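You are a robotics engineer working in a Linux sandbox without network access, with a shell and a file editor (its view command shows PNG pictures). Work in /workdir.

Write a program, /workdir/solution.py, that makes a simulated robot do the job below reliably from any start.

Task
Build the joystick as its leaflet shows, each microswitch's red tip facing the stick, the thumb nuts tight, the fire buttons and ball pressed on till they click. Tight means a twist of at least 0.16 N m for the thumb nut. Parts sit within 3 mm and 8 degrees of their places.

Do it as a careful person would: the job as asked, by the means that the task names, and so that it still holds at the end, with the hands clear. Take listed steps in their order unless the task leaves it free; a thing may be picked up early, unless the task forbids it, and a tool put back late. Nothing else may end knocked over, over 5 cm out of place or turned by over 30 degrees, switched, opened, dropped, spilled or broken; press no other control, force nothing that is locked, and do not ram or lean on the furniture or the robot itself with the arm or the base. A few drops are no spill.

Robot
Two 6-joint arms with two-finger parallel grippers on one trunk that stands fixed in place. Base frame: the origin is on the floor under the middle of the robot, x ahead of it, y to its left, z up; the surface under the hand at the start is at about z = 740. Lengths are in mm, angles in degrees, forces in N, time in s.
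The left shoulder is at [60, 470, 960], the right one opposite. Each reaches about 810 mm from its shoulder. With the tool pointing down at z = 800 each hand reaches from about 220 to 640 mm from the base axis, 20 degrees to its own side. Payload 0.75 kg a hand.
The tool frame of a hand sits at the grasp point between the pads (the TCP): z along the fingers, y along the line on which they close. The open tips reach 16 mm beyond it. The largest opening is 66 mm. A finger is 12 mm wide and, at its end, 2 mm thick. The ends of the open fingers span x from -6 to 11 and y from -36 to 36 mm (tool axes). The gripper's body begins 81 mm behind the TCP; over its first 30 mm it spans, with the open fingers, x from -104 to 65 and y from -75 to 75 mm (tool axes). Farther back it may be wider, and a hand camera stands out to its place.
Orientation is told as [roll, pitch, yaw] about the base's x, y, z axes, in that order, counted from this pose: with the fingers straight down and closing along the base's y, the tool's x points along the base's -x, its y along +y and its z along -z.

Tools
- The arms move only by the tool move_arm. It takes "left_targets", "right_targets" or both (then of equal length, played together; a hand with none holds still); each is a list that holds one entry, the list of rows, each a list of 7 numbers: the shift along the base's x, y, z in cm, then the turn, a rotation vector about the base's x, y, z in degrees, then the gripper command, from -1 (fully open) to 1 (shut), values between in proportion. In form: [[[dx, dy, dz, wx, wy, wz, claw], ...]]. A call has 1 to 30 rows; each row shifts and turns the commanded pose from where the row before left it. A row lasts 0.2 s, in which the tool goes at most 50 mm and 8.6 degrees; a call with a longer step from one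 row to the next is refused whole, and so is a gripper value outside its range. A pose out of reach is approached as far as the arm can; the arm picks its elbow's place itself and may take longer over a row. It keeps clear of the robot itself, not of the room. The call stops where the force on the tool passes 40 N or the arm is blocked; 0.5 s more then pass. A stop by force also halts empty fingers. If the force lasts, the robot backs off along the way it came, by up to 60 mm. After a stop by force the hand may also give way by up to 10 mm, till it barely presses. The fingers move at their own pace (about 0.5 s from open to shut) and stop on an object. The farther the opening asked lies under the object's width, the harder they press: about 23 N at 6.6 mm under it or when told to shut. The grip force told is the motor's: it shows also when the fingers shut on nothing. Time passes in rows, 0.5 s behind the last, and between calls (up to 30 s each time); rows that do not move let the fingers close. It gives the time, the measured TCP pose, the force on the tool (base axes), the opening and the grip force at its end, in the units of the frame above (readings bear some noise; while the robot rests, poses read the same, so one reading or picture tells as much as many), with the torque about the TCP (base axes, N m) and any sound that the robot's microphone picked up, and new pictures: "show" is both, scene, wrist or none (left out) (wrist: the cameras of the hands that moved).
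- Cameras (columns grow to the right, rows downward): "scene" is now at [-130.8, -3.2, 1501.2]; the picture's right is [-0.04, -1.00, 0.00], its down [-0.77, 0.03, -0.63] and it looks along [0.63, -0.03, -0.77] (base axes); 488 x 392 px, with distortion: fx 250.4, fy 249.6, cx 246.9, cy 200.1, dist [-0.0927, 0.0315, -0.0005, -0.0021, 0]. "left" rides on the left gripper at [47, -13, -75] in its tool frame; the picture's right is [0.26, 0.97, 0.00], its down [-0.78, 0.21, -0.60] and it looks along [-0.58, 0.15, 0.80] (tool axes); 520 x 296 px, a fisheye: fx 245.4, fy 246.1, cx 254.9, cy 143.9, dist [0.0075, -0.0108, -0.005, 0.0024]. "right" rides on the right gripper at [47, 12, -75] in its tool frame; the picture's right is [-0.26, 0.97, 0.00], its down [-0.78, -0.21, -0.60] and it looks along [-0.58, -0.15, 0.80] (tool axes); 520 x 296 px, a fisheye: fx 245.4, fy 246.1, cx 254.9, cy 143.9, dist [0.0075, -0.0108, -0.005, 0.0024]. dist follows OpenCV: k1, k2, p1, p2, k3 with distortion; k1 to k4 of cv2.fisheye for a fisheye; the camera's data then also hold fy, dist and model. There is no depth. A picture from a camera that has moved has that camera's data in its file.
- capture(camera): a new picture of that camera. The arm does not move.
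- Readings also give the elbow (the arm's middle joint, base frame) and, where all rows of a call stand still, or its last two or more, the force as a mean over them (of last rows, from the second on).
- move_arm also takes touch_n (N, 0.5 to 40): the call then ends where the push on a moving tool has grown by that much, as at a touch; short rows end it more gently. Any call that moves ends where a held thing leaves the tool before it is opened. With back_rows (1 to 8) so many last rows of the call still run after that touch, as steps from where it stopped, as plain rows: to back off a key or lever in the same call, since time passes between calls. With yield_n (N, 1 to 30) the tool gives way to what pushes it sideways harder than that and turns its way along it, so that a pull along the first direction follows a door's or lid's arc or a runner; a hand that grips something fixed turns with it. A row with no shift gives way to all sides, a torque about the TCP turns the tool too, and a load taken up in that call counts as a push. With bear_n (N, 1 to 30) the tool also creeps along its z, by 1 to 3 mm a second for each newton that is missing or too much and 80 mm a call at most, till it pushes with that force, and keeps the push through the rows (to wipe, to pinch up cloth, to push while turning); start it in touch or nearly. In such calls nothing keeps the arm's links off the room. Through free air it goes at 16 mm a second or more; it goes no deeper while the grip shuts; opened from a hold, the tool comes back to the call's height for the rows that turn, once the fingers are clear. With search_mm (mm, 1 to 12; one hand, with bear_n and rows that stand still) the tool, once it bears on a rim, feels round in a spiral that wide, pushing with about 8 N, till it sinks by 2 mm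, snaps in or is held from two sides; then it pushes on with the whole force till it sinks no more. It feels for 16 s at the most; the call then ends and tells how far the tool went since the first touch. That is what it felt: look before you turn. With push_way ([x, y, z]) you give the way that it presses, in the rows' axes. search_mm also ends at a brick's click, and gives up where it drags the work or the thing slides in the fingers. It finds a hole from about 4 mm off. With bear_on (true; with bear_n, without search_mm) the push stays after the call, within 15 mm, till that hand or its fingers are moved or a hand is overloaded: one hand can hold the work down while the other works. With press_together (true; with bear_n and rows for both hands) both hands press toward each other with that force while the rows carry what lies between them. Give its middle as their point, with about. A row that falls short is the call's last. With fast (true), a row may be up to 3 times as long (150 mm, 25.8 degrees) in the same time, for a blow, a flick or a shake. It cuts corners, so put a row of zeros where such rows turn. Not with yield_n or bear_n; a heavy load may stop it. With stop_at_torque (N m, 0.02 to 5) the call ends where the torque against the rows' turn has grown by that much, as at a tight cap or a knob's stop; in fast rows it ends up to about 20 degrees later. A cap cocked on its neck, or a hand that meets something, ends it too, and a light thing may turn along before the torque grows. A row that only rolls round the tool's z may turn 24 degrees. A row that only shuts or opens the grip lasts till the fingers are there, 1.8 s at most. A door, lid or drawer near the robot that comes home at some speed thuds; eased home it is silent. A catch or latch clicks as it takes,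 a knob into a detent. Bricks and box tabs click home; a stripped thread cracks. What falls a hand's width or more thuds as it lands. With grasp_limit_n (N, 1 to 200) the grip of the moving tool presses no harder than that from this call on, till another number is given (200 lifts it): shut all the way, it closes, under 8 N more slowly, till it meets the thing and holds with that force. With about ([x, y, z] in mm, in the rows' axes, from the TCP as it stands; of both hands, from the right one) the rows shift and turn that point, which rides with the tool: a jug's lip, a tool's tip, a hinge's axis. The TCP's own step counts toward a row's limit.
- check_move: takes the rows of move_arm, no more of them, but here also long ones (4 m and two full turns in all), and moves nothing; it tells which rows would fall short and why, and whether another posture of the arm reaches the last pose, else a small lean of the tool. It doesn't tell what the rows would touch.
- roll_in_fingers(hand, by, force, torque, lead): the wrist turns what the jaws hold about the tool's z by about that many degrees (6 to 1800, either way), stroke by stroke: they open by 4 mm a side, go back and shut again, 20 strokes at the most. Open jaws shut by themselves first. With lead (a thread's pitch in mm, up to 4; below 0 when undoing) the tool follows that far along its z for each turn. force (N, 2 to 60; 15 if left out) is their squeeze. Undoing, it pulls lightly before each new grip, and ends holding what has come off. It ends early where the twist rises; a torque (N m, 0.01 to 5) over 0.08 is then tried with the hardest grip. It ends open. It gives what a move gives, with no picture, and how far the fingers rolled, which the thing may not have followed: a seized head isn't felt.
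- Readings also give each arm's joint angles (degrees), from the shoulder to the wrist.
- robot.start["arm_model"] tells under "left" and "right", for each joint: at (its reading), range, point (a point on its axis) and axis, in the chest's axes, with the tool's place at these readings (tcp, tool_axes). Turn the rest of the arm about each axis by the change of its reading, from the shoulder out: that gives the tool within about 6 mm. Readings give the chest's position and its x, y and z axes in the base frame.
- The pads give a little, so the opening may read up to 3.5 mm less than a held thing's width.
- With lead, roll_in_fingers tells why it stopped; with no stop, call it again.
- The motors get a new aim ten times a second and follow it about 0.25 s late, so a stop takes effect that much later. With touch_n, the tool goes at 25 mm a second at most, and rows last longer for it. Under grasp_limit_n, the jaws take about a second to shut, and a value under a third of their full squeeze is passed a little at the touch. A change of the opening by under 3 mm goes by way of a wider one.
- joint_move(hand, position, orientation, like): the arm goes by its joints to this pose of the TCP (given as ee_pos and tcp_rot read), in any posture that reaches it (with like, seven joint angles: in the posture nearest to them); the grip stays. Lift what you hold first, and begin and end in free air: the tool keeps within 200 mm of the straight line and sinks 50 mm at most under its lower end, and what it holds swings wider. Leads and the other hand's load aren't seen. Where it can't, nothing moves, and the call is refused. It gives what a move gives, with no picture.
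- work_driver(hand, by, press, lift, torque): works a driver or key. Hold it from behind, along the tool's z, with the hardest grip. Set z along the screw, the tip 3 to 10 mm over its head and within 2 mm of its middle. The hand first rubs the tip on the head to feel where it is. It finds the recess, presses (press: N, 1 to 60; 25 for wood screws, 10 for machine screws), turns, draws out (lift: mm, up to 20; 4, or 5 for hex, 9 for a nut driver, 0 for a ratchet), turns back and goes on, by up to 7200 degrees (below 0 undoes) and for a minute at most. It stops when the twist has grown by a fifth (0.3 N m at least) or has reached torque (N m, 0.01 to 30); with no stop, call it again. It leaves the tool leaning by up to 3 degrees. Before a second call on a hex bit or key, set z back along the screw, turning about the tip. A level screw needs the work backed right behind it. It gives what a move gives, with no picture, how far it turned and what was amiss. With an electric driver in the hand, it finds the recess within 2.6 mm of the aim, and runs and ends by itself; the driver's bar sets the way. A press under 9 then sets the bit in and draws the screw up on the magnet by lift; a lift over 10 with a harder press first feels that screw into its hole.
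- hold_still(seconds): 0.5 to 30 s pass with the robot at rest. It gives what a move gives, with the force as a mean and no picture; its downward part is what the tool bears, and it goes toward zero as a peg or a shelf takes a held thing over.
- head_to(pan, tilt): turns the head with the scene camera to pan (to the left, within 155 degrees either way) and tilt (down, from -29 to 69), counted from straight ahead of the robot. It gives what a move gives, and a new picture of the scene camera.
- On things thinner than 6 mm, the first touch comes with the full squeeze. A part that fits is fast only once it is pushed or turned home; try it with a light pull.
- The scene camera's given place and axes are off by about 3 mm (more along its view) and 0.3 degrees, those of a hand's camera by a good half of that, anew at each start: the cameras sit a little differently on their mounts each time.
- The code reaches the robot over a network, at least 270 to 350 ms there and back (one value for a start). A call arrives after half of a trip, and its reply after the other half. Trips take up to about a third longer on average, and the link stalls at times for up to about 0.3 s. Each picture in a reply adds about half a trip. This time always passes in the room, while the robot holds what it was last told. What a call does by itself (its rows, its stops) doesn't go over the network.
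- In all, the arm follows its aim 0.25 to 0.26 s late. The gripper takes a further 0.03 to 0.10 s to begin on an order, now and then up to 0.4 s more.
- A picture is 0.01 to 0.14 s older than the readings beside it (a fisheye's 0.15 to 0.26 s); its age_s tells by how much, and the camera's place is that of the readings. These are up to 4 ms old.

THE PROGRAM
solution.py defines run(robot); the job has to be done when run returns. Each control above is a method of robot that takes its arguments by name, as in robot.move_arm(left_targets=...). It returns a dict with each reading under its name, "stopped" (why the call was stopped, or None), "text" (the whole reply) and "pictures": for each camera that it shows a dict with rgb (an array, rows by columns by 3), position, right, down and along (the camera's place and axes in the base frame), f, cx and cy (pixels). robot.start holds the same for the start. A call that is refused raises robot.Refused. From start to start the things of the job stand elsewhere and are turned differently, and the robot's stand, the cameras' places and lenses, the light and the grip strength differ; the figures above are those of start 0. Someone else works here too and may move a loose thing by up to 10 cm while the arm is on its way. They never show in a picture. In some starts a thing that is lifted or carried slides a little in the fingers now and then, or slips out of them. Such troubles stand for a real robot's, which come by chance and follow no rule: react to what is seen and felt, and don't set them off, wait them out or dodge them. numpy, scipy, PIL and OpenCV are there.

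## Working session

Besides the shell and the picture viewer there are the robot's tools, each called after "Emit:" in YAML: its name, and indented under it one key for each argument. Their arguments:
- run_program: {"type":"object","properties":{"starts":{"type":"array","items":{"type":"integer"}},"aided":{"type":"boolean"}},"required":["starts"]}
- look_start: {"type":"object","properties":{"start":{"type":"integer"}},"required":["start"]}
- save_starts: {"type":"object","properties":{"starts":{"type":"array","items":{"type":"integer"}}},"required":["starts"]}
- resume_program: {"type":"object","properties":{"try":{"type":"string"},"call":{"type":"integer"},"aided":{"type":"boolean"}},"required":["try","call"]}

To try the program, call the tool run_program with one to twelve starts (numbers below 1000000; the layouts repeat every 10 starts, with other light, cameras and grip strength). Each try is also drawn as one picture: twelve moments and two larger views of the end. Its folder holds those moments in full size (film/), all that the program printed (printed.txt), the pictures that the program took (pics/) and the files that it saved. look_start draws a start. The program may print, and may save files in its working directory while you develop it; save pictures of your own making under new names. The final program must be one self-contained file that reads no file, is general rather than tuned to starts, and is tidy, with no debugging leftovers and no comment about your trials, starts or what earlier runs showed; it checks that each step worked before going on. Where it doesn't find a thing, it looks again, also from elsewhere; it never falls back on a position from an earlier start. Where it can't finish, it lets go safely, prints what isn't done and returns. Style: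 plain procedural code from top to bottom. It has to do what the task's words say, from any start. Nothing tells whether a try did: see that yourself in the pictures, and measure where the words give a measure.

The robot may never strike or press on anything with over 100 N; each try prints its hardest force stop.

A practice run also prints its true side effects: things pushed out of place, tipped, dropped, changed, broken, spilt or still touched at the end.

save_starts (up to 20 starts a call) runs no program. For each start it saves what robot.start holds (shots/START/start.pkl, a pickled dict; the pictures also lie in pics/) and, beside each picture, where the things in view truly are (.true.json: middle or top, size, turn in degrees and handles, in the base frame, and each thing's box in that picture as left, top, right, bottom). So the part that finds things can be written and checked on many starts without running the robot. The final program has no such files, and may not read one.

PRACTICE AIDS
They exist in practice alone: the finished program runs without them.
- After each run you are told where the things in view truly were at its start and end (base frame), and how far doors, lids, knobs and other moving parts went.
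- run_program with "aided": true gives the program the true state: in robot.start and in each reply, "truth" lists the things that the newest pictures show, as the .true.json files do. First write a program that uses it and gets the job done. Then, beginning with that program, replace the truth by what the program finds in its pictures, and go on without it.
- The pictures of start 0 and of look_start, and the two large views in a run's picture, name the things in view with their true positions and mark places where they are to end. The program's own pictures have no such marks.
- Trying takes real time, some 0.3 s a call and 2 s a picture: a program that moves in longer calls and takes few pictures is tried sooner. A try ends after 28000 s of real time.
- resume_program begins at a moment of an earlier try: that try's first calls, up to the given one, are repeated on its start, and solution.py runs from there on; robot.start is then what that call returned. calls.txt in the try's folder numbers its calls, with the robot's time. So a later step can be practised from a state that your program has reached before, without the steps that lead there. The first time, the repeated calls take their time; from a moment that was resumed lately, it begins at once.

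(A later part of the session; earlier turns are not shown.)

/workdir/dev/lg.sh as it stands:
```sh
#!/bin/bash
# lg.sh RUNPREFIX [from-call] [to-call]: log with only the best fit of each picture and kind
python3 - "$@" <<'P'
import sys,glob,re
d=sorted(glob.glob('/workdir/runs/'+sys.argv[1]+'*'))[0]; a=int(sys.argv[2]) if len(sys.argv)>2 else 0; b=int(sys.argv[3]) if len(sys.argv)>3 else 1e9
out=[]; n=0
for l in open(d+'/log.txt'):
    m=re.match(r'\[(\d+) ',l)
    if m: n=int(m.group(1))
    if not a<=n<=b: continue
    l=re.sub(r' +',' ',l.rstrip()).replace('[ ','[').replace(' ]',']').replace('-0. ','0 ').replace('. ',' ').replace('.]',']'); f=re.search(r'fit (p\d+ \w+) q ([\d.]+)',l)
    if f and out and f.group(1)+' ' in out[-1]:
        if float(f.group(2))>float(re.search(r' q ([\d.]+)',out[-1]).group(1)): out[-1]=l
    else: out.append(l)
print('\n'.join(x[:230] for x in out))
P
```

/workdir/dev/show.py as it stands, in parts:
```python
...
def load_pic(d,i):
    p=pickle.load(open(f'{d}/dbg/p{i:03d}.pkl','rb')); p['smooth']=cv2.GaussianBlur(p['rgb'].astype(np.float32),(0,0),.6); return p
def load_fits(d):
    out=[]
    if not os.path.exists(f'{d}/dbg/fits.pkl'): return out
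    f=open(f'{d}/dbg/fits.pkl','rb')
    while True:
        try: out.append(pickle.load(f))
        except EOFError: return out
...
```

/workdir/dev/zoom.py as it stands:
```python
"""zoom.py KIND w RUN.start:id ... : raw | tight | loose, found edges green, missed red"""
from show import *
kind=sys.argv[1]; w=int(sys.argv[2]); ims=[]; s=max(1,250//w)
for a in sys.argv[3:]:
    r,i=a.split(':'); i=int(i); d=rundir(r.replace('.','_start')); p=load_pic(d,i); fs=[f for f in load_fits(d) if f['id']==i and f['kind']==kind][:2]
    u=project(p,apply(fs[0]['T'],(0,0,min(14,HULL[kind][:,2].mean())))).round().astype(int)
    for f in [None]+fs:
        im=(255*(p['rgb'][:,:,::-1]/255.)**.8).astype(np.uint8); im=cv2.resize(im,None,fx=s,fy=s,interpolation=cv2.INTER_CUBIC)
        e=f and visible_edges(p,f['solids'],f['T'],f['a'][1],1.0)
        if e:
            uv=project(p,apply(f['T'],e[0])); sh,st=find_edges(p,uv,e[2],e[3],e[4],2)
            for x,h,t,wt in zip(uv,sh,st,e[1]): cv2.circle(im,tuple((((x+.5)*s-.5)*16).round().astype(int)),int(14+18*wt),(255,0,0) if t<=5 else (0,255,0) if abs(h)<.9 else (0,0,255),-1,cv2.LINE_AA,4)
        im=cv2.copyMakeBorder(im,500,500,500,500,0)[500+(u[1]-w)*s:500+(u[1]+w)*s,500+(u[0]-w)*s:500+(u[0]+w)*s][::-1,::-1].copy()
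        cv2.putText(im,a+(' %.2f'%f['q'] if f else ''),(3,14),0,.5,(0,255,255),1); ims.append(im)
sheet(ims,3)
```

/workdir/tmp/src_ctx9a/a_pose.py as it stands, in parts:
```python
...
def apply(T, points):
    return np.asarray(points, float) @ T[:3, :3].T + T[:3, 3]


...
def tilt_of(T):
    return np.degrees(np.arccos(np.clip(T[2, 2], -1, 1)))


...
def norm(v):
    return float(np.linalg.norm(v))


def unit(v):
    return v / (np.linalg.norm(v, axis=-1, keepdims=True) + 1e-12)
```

View /workdir/tmp/a.png

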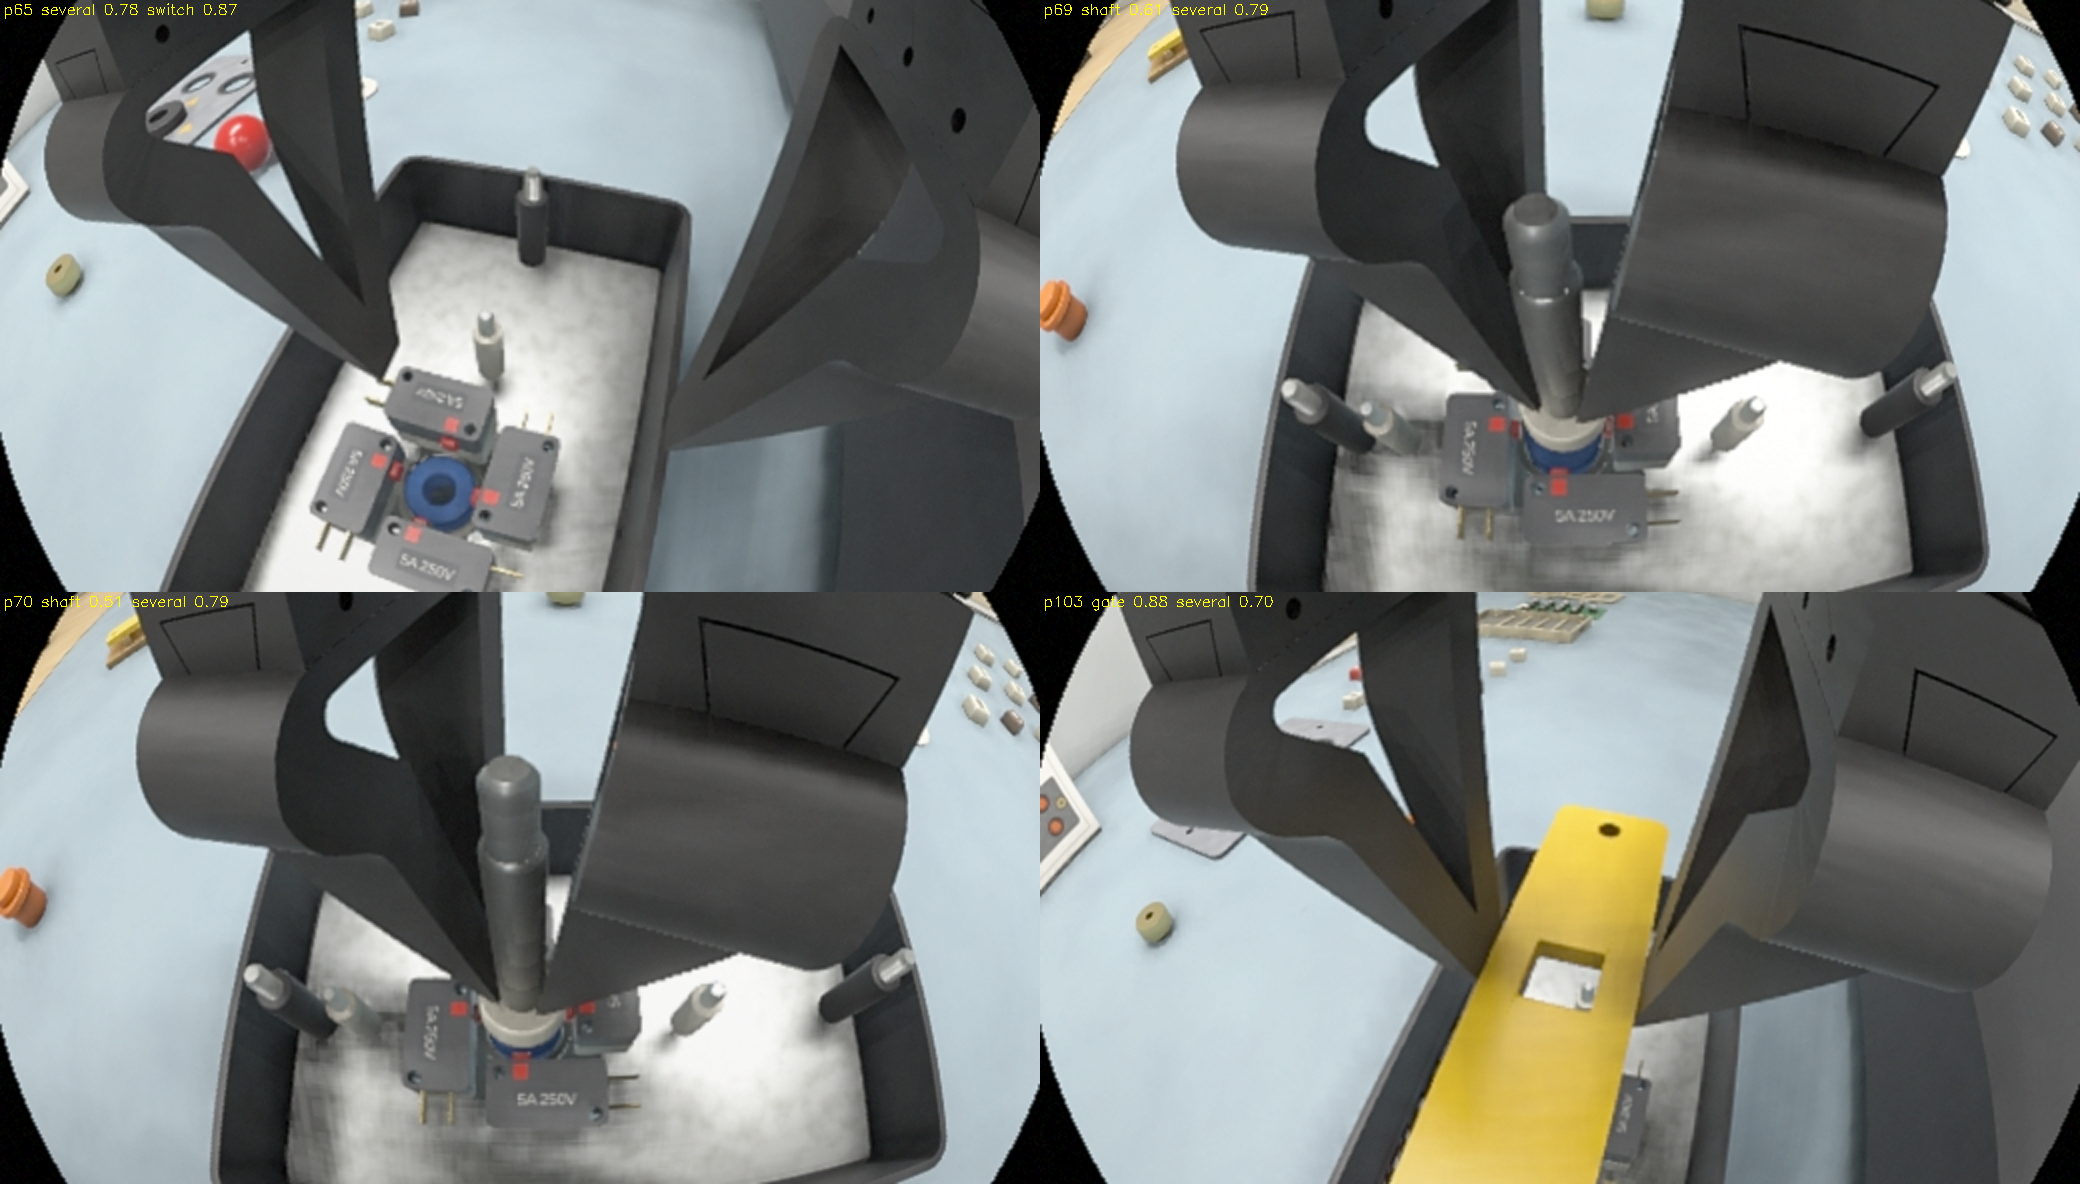

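```bash
cd /workdir/dev && cat > rel.py <<'EOF'
"""rel.py KIND RUN... : believed minus true place of the held part relative to the case, in tool axes (x, y, z), per look_down picture"""
from show import *
kind=sys.argv[1]
CEN=dict(shaft=39,bush=5.5,nut=7,button=14,washer=5,ball=16)
for r in sys.argv[2:]:
  for d in sorted(glob.glob(f'/workdir/runs/{r}*')):
    F=load_fits(d); out=[]
    for i in sorted({f['id'] for f in F if f['kind']==kind}):
        fs=[f for f in F if f['id']==i]; c=[f for f in fs if f['kind']=='several']; k=[f for f in fs if f['kind']==kind]
        if not c or len(k)<2: continue
        p=load_pic(d,i)
        if not p['held']: continue
        T=k[1]['T'] if k[1]['q']>k[0]['q']+.12 else k[0]['T']; C=c[0]['T']
        t=[x for x in p['truth'] if kind in x['name']]; tc=[x for x in p['truth'] if 'joystick case' in x['name']]
        if not t or not tc: continue
        t=min(t,key=lambda x:norm(np.array(x['centre'])-T[:3,3])); true=np.array(t['centre'])-tc[0]['centre']+(0,0,25)
        bel=apply(T,(0,0,CEN[kind]))-C[:3,3]; e=bel-true
        tl=p['pose']@inv(p['mount']); x=unit(tl[:3,0]*(1,1,0)); y=np.cross(x,UP)
        out.append((e@x,e@y,e[2],tilt_of(T),t['tilt'],k[0]['q']))
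    if out: print(d[-11:],len(out),np.mean(out,0).round(1),'sd',np.std(out,0)[:3].round(1))
EOF
python3 rel.py shaft 046 044 | head -30; python3 zoom.py shaft 75 046.38:67 046.38:68 046.38:69 046.38:70
```

```text
046_start30 2 [0.4 0.  0.6 0.6 1.  0.9] sd [0.2 0.1 0.1]
046_start31 2 [1.  0.9 0.2 0.5 0.  0.6] sd [0.3 0.2 0.3]
046_start32 2 [ 0.  -0.2 -2.2  0.4  0.5  0.4] sd [0.3 0.3 0. ]
046_start33 3 [-1.1  0.2 -1.3  0.7  0.   0.7] sd [0.1 0.2 0.3]
046_start34 2 [-0.   0.3  0.3  0.4  0.   0.8] sd [0.3 0.2 0. ]
046_start35 3 [ 1.  -0.4 -4.5  0.5  1.   0.6] sd [0.7 0.1 0.4]
046_start36 2 [ 0.7  0.9 -2.1  0.5  1.5  0.3] sd [0.  0.2 0. ]
046_start37 2 [ 0.5 -0.3 -1.   0.7  1.   0.7] sd [0.2 0.  0. ]
046_start38 27 [ 1.5  0.7 -2.8  0.6  8.3  0.5] sd [0.7 0.5 0.4]
046_start39 2 [0.6 0.5 0.3 0.9 1.  0.7] sd [0.5 0.4 0.3]
046_start46 3 [ 0.7  0.2 -1.6  1.9  1.   0.4] sd [0.8 0.6 0.3]
046_start47 2 [ 0.3 -0.7 -1.9  0.6  0.5  0.6] sd [0.1 0.1 0.2]
044_start11 7 [ 0.3 -0.5 -0.2  0.7  2.1  0.5] sd [0.8 0.4 0.8]
044_start14 10 [0.8 0.8 0.8 1.5 1.3 0.6] sd [0.5 0.4 0.9]
044_start16 11 [-0.8 -1.   1.9  0.7  0.6  0.5] sd [0.4 0.6 1.4]
044_start17 9 [0.1 0.6 0.7 1.  0.9 0.8] sd [0.5 0.5 1.3]
044_start20 9 [ 0.6  0.2 -0.3  0.6  0.9  0.9] sd [0.2 0.2 0.7]
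044_start23 11 [ 0.7 -0.1  3.4  0.8  0.9  0.8] sd [1.1 0.5 3.5]
044_start25 8 [ 0.   0.1 -0.8  0.6  1.2  0.7] sd [0.6 0.6 1.4]
044_start28 8 [0.1 0.6 1.8 1.2 1.4 0.9] sd [0.8 0.5 2.9]
044_start29 11 [-0.1  0.7  0.7  2.6  1.8  0.7] sd [1.1 0.4 1.1]
/044_start3 8 [1.1 0.2 2.  0.5 0.6 0.7] sd [1.4 0.4 2.8]
/044_start6 9 [-0.9 -1.   0.8  0.7  0.9  0.5] sd [0.6 0.3 1. ]
/044_start7 8 [-0.1 -0.  -0.1  0.9  1.2  0.7] sd [0.6 0.3 1.2]
```

View /workdir/tmp/a.png

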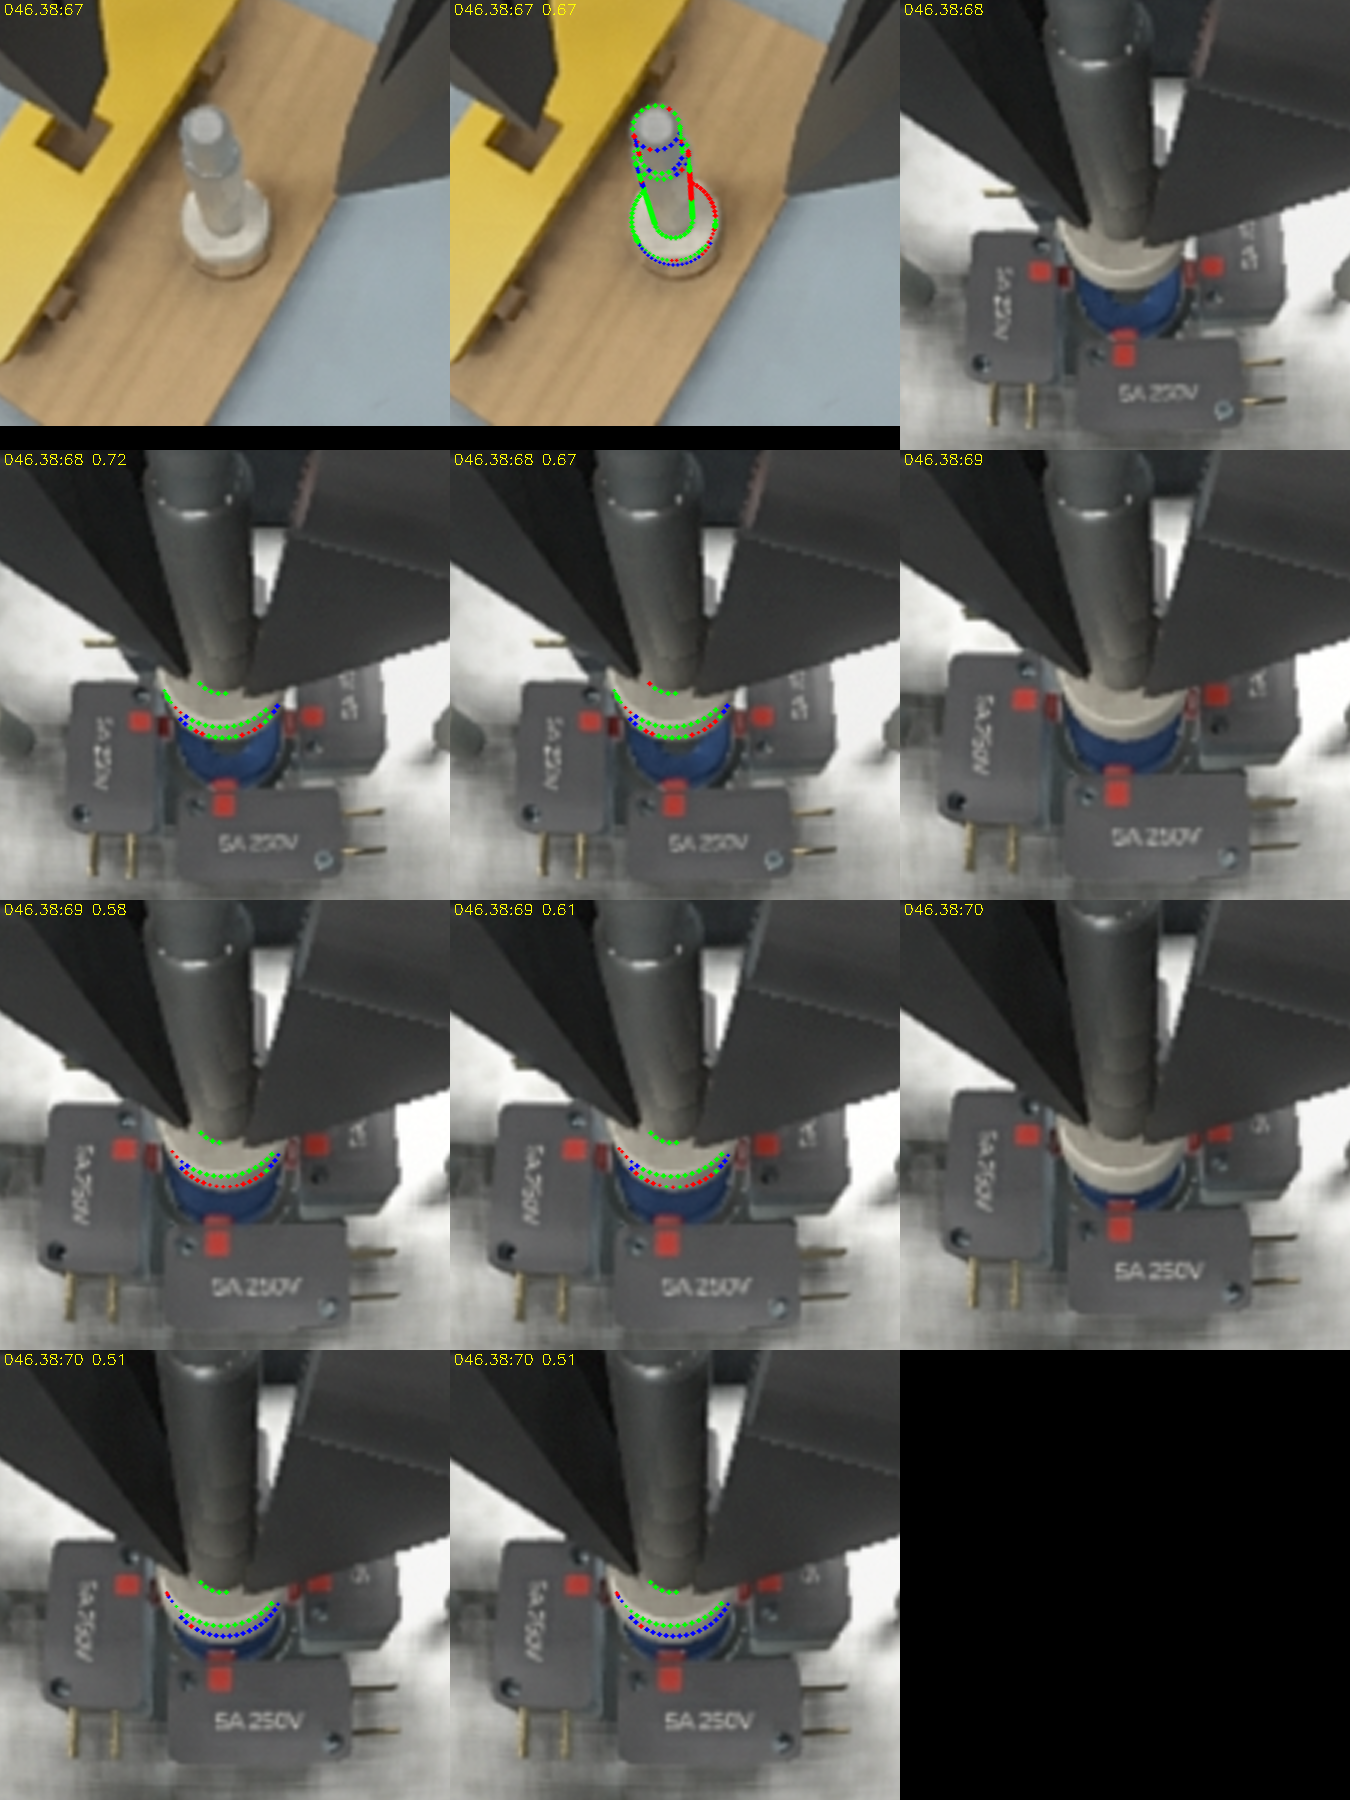

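```bash
cd /workdir && dev/lg.sh 046_start37 735 752 | cut -c1-170; dev/lg.sh 046_start46 566 573 | cut -c1-170;  dev/lg.sh 046_start32 348 361 | cut -c1-170; dev/lg.sh 046_start32 528 600 | cut -c1-170 | grep -v settle; cd dev; python3 rel.py washer 046 043 | head -24;  python3 rel.py button 046 | head -24; python3 rel.py nut 046 | head -12
```

```text
[735 1785] fit p138 washer q 0.84 [465.1 -84.6 740 0 90] moved [0 -0.4 0 0 0 -0]
[735 1785] examine right washer [467.1 -74 740 0 90] [465.1 -84.6 740 0 90] [([466.0, -83.0, 745.0], 61.0, 0)]
[735 1785] TAKE right washer cost 0.0 tilt 0 at [465.1 -84.6 740 0 135] q [44 -22 45 0 67 -91]
[738 1795] fit p139 washer q 0.76 [465.4 -83.9 740.1 0 135] moved [0.6 -0.6 0.1 0 0 -0]
[740 1798] settle [0.8 1.6 2.1] -> [-0.2 0.5 0.4] 1
[743 1802] settle [-1.3 -0.7 0.4] -> [-0.3 0.3 -0] 2
[745 1806] taken, width 15.80 force [-3.0, -2.7, -6.2]
[745 1806] CHECKPOINT put_washer_745
[747 1814] fit p140 washer q 0.27 [291.9 -18.9 842.1 0.3 -10.5] moved [-0.5 -0.1 0.4 0.1 0 -0]
[747 1814] TROUBLE the washer has slid in the fingers @ see_held < look_down < put_in < build_in < persist
[747 1814] SURVEY
[749 1822] LAY [500 -225 740 0 0]
[566 1457] CALL move_arm {'stop_at_torque': 0.19} stopped in row 7 (right hand): the torque grew by the amount asked; the commanded pose is |
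[566 1457] roll 36 {'stop_at_torque': 0.19} STOP 15.89 22.40 28.40
[567 1459] roll 14 {} ran 12.07 22.80 27.30
[572 1468] fit p118 several q 0.15 [269.6 -42.3 739.7 0.3 -85.4] moved [1.2 2.1 -0.3 0.1 -0.3 2.7]
[572 1468] TROUBLE the case is not where it was @ lose_case < see_case < see_fitted < bring_home < build_in < persist
[572 1468] SURVEY
[350 914] fit p98 nut q 0.95 [521.6 -44.8 739.7 0.1 -179.9] moved [0.8 -0.6 -0.3 -0.1 -0.1 0.1]
[350 914] examine right nut [512.8 -45.9 740 0 180] [521.6 -44.8 740 0 -179.9] [([519.0, -49.0, 747.0], -155.0, 0)]
[350 914] TAKE right nut cost 1.0 tilt 16 at [521.6 -44.8 740 0 45.1] q [42 -19 40 1 53 -3] to [455 -75 740 0 0]
[352 922] fit p99 nut q 0.93 [522.7 -43.7 739.4 0.3 45.2] moved [0.5 0.2 -0.6 0.1 0.3 0]
[353 924] settle [-0.5 -0.4 -0.7] -> [-0.5 -0.4 -0.7] 0
[355 927] settle [0.7 0.8 1.2] -> [-0.2 -0.2 -1.3] 1
[357 931] taken, width 22.80 force [-1.5, -0.8, -7.7]
[357 931] LAY [455 -75 740 0 0]
[358 935] CALL move_arm {} stopped in row 16 (right hand): the held thing left the tool; the commanded pose is now th |
[358 935] LOST nut at [452.4 -76.8 765.5]
[358 935] TROUBLE the nut has slipped out of the fingers @ lose_thing < drive < drive < step_to < step_to < travel < lay_down < shift < fetch < build_in < persist
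[358 935] SURVEY
[360 940] LANDED [([445.0, -12.0, 752.0], 85.0, 90), ([475.0, -145.0, 747.0], -168.0, 0)]
[360 940] SURVEY
[528 1348] fit p122 nut q 0.61 [445.6 -7.5 740.1 0 45] moved [-0.5 0.4 0.1 0 0 -0]
[528 1348] examine right nut [439.4 -9.5 740 0 45] None [([445.0, -12.0, 752.0], 85.0, 90)]
[530 1352] fit p123 nut q 0.64 [396.9 -238.8 739.9 0 90] moved [-0.1 -1.8 -0.1 0 0 0]
[530 1352] examine right nut [380 -235.5 740 0 90] [396.9 -238.8 740 0 90] [([269.0, -125.0, 791.0], 164.0, 0)]
[530 1352] TAKE right nut cost 0.0 tilt 0 at [396.9 -238.8 740 0 90] q [35 -47 95 0 42 -56]
[532 1360] fit p124 nut q 0.49 [399 -243.9 740 0 90] moved [-0.4 0.4 0 0 0 -0]
[539 1371] TROUBLE the nut did not come up @ grip < take < fetch < build_in < persist
[539 1371] SURVEY
[541 1375] SURVEY
[544 1383] fit p127 nut q 0.57 [445.5 -7.6 740.1 0 45] moved [-0.7 0.1 0.1 0 0 -0]
[544 1383] examine right nut [439.4 -9.5 740 0 45] None [([445.0, -12.0, 752.0], 85.0, 90)]
[546 1387] fit p128 nut q 0.67 [393.7 -198.6 739.9 0.1 71.6] moved [0.6 -0.5 -0.1 0 -0.1 0]
[546 1387] examine right nut [377 -195.6 740 0 71.6] [393.7 -198.6 740 0 71.6] [([269.0, -125.0, 791.0], 164.0, 0)]
[546 1387] TAKE right nut cost 0.0 tilt 0 at [393.7 -198.6 740 0 71.6] q [39 -44 89 0 45 -32]
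[548 1395] fit p129 nut q 0.44 [395.1 -202.9 740 0 71.6] moved [0.5 0.1 0 0 0 -0]
[555 1407] TROUBLE the nut did not come up @ grip < take < fetch < build_in < persist
[555 1407] SURVEY
[557 1411] SURVEY
[560 1419] fit p132 nut q 0.56 [445.3 -7.7 740.1 0 180] moved [1.2 -0.9 0.1 0 0 -0]
[560 1419] examine right nut [439.9 -9 740 0 180] None [([445.0, -12.0, 752.0], 85.0, 90)]
[562 1423] fit p133 nut q 0.47 [402.1 -172.7 740 0 180] moved [0.4 1.5 0 0 0 -0]
[562 1423] examine right nut [391 -177.7 740 0 180] None [([269.0, -125.0, 791.0], 164.0, 0)]
[564 1427] fit p134 nut q 0.39 [601.2 -415.1 740 0 180] moved [-0.7 -1.7 0 0 0 -0]
[564 1427] examine right nut [581.6 -414.2 740 0 180] None [([445.0, -12.0, 752.0], 85.0, 90)]
[566 1431] fit p135 nut q 0.29 [535.7 -467.8 740 0 180] moved [1.7 2.3 0 0 0 -0]
[566 1431] examine right nut [524.7 -466.1 740 0 180] None [([269.0, -125.0, 791.0], 164.0, 0)]
[568 1434] fit p136 nut q 0.31 [489.7 -420 740 0 -180] moved [-1.2 1.5 0 0 0 0]
[568 1434] examine right nut [470.8 -415.2 740 0 180] None [([269.0, -125.0, 791.0], 164.0, 0)]
[570 1438] fit p137 nut q 0.40 [489.2 -577.5 740 0 90] moved [-1.6 0.7 0 0 0 0]
[570 1438] examine right nut [471.8 -576.9 740 0 90] None [([269.0, -125.0, 791.0], 164.0, 0)]
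[576 1461] fit p139 nut q 0.60 [445.4 -7.6 740.2 0 102.5] moved [0.3 0.1 0.2 0 0 -0.1]
[576 1461] examine right nut [443.7 -11.5 740 0 102.5] None [([445.0, -12.0, 752.0], 85.0, 90)]
[580 1469] fit p141 nut q 0.49 [402.7 -172.5 740 0 97.1] moved [1.1 -1 0 0 0 0]
[580 1469] examine right nut [396.7 -177.3 740 0 97.1] None [([269.0, -125.0, 791.0], 164.0, 0)]
[586 1491] fit p143 nut q 0.62 [445.5 -7.7 740.1 0 90] moved [0.5 0.4 0.1 0 0 -0]
[586 1491] examine right nut [446.2 -8.8 740 0 90] [445.5 -7.7 740 0 90] [([445.0, -12.0, 752.0], 85.0, 90)]
[586 1491] TAKE right nut cost 0.6 tilt 8 at [445.5 -7.7 740 0 45] q [50 -19 38 -1 63 6] to [425 -45 740 0 0]
[588 1499] fit p144 nut q 0.50 [447.3 -6.6 739.7 0 45] moved [0.3 -0.1 -0.3 0 0 0]
[594 1509] taken, width 21.30 force [1.5, 1.5, -8.0]
[594 1509] LAY [425 -45 740 0 0]
[595 1513] LOST nut at [425.6 -44.7 756.6]
[595 1513] TROUBLE the nut has slipped out of the fingers @ lose_thing < check_grip < lay_down < shift < fetch < build_in < persist
[595 1513] SURVEY
[597 1518] LANDED [([267.0, -492.0, 920.0], 0.0, 91), ([269.0, -125.0, 791.0], 164.0, 0)]
[597 1518] SURVEY
[600 1524] fit p147 nut q 0.47 [400.2 -180.3 739.8 0 -179.9] moved [0.3 0.9 -0.2 0 0 0.1]
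[600 1524] examine right nut [391 -177.7 740 0 180] None [([269.0, -125.0, 791.0], 164.0, 0)]
046_start30 2 [ 0.3 -0.9 -0.5  0.5  0.5  0.7] sd [0.5 0.  0.3]
046_start31 2 [ 0.8  0.5 -0.9  1.1  0.5  0.6] sd [0.1 0.  0.3]
046_start33 2 [-0.4  0.3  0.3  0.4  0.5  0.8] sd [0.1 0.1 0.2]
046_start34 2 [-0.2  0.4 -0.5  0.5  1.   0.6] sd [0.3 0.  0.2]
046_start36 2 [ 0.1 -0.5 -0.4  0.7  0.   0.4] sd [0.4 0.1 0.3]
046_start37 3 [ 0.2 -0.2 -0.7  0.5  0.3  0.4] sd [0.3 0.1 0.4]
046_start38 2 [-0.7  0.5 -0.1  0.6  0.5  0.4] sd [0.4 0.1 0.2]
046_start39 2 [1.3 0.6 0.1 0.6 0.  0.4] sd [0.  0.4 0. ]
046_start46 2 [-0.4 -0.2 -0.5  0.5  1.   0.4] sd [0.  0.  0.1]
046_start47 2 [-0.6  1.1 -1.   0.4  0.   0.4] sd [0.3 0.2 0.1]
043_start10 2 [-1.3 -0.3 -0.9  0.6  1.   0.6] sd [0.  0.3 0.2]
043_start11 2 [-0.3 -0.4 -0.2  0.8  1.   0.5] sd [0.2 0.4 0. ]
043_start12 2 [-0.1  0.2 -1.8  0.5  1.   0.4] sd [0.  0.2 0.2]
043_start20 2 [ 1.4 -0.   1.3  0.9  0.5  0.5] sd [0.1 0.4 0. ]
043_start21 2 [-1.1  0.  -0.8  0.5  1.   0.4] sd [0.3 0.1 0.1]
043_start22 2 [-0.2  0.6 -1.   0.5  0.5  0.5] sd [0.  0.1 0.4]
043_start25 2 [-1.   0.7 -0.9  0.7  1.   0.7] sd [0.1 0.1 0.2]
043_start26 2 [ 0.1  0.3 -0.7  0.7  0.5  0.5] sd [0.2 0.4 0.3]
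043_start28 2 [-1.2 -0.6 -0.6  0.6  0.   0.4] sd [0.3 0.3 0. ]
046_start30 4 [ 0.  -0.8  0.8  0.7  0.5  0.5] sd [0.5 0.6 1. ]
046_start31 4 [-0.3  0.2  0.3  0.8  1.   0.5] sd [0.7 0.6 0.7]
046_start33 4 [ 0.3 -0.6  0.3  0.9  1.   0.5] sd [1.  0.3 0.4]
046_start34 5 [-0.9  0.9  0.5  0.8  1.6  0.5] sd [0.3 0.6 0.2]
046_start36 4 [-0.1  0.5  0.5  1.   0.8  0.5] sd [0.7 0.6 0.5]
046_start37 4 [ 0.1 -0.4  0.7  1.1  0.8  0.5] sd [0.6 0.4 0.7]
046_start38 5 [-0.5  0.8 -0.9  0.9  0.4  0.6] sd [0.3 0.4 1.5]
046_start39 4 [-0.1  0.5 -0.2  0.9  0.8  0.5] sd [0.1 0.4 1.1]
046_start46 4 [-1.6 -0.3 -0.7  0.9  1.2  0.6] sd [0.3 0.6 0.8]
046_start47 4 [-1.4  0.4 -0.6  0.5  0.2  0.6] sd [0.3 0.6 0.5]
046_start30 4 [-1.2  0.4 -2.4  0.5  0.8  0.8] sd [0.6 0.8 0.5]
046_start31 4 [-1.2 -0.6 -2.4  1.   1.   1. ] sd [1.2 0.8 0.4]
046_start32 3 [-0.8 -1.1 -4.   0.6  0.7  0.9] sd [0.4 0.3 0.2]
046_start33 4 [-1.8  0.7 -1.9  0.6  0.5  1. ] sd [0.7 0.8 0.1]
046_start34 4 [-0.1 -0.3 -2.   0.7  0.8  0.9] sd [0.6 1.  0.9]
046_start35 4 [-2.4 -0.9 -2.7  0.5  0.8  0.8] sd [0.6 0.4 0.5]
046_start36 4 [-1.1 -0.8 -1.8  0.7  0.8  0.9] sd [0.3 0.3 1.3]
046_start37 4 [-0.  -0.5 -2.4  1.   1.   0.9] sd [0.7 0.4 0.8]
046_start38 4 [-2.4  0.4 -2.6  0.6  1.   0.8] sd [0.4 2.1 0.2]
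046_start39 4 [-1.8  0.5 -1.6  0.6  0.8  0.9] sd [0.8 0.4 0.2]
046_start46 4 [-1.2  0.5 -2.   1.1  1.   1. ] sd [0.9 0.7 1.1]
046_start47 4 [-0.6  0.4 -2.8  0.5  0.5  0.8] sd [0.3 1.1 0.2]
```

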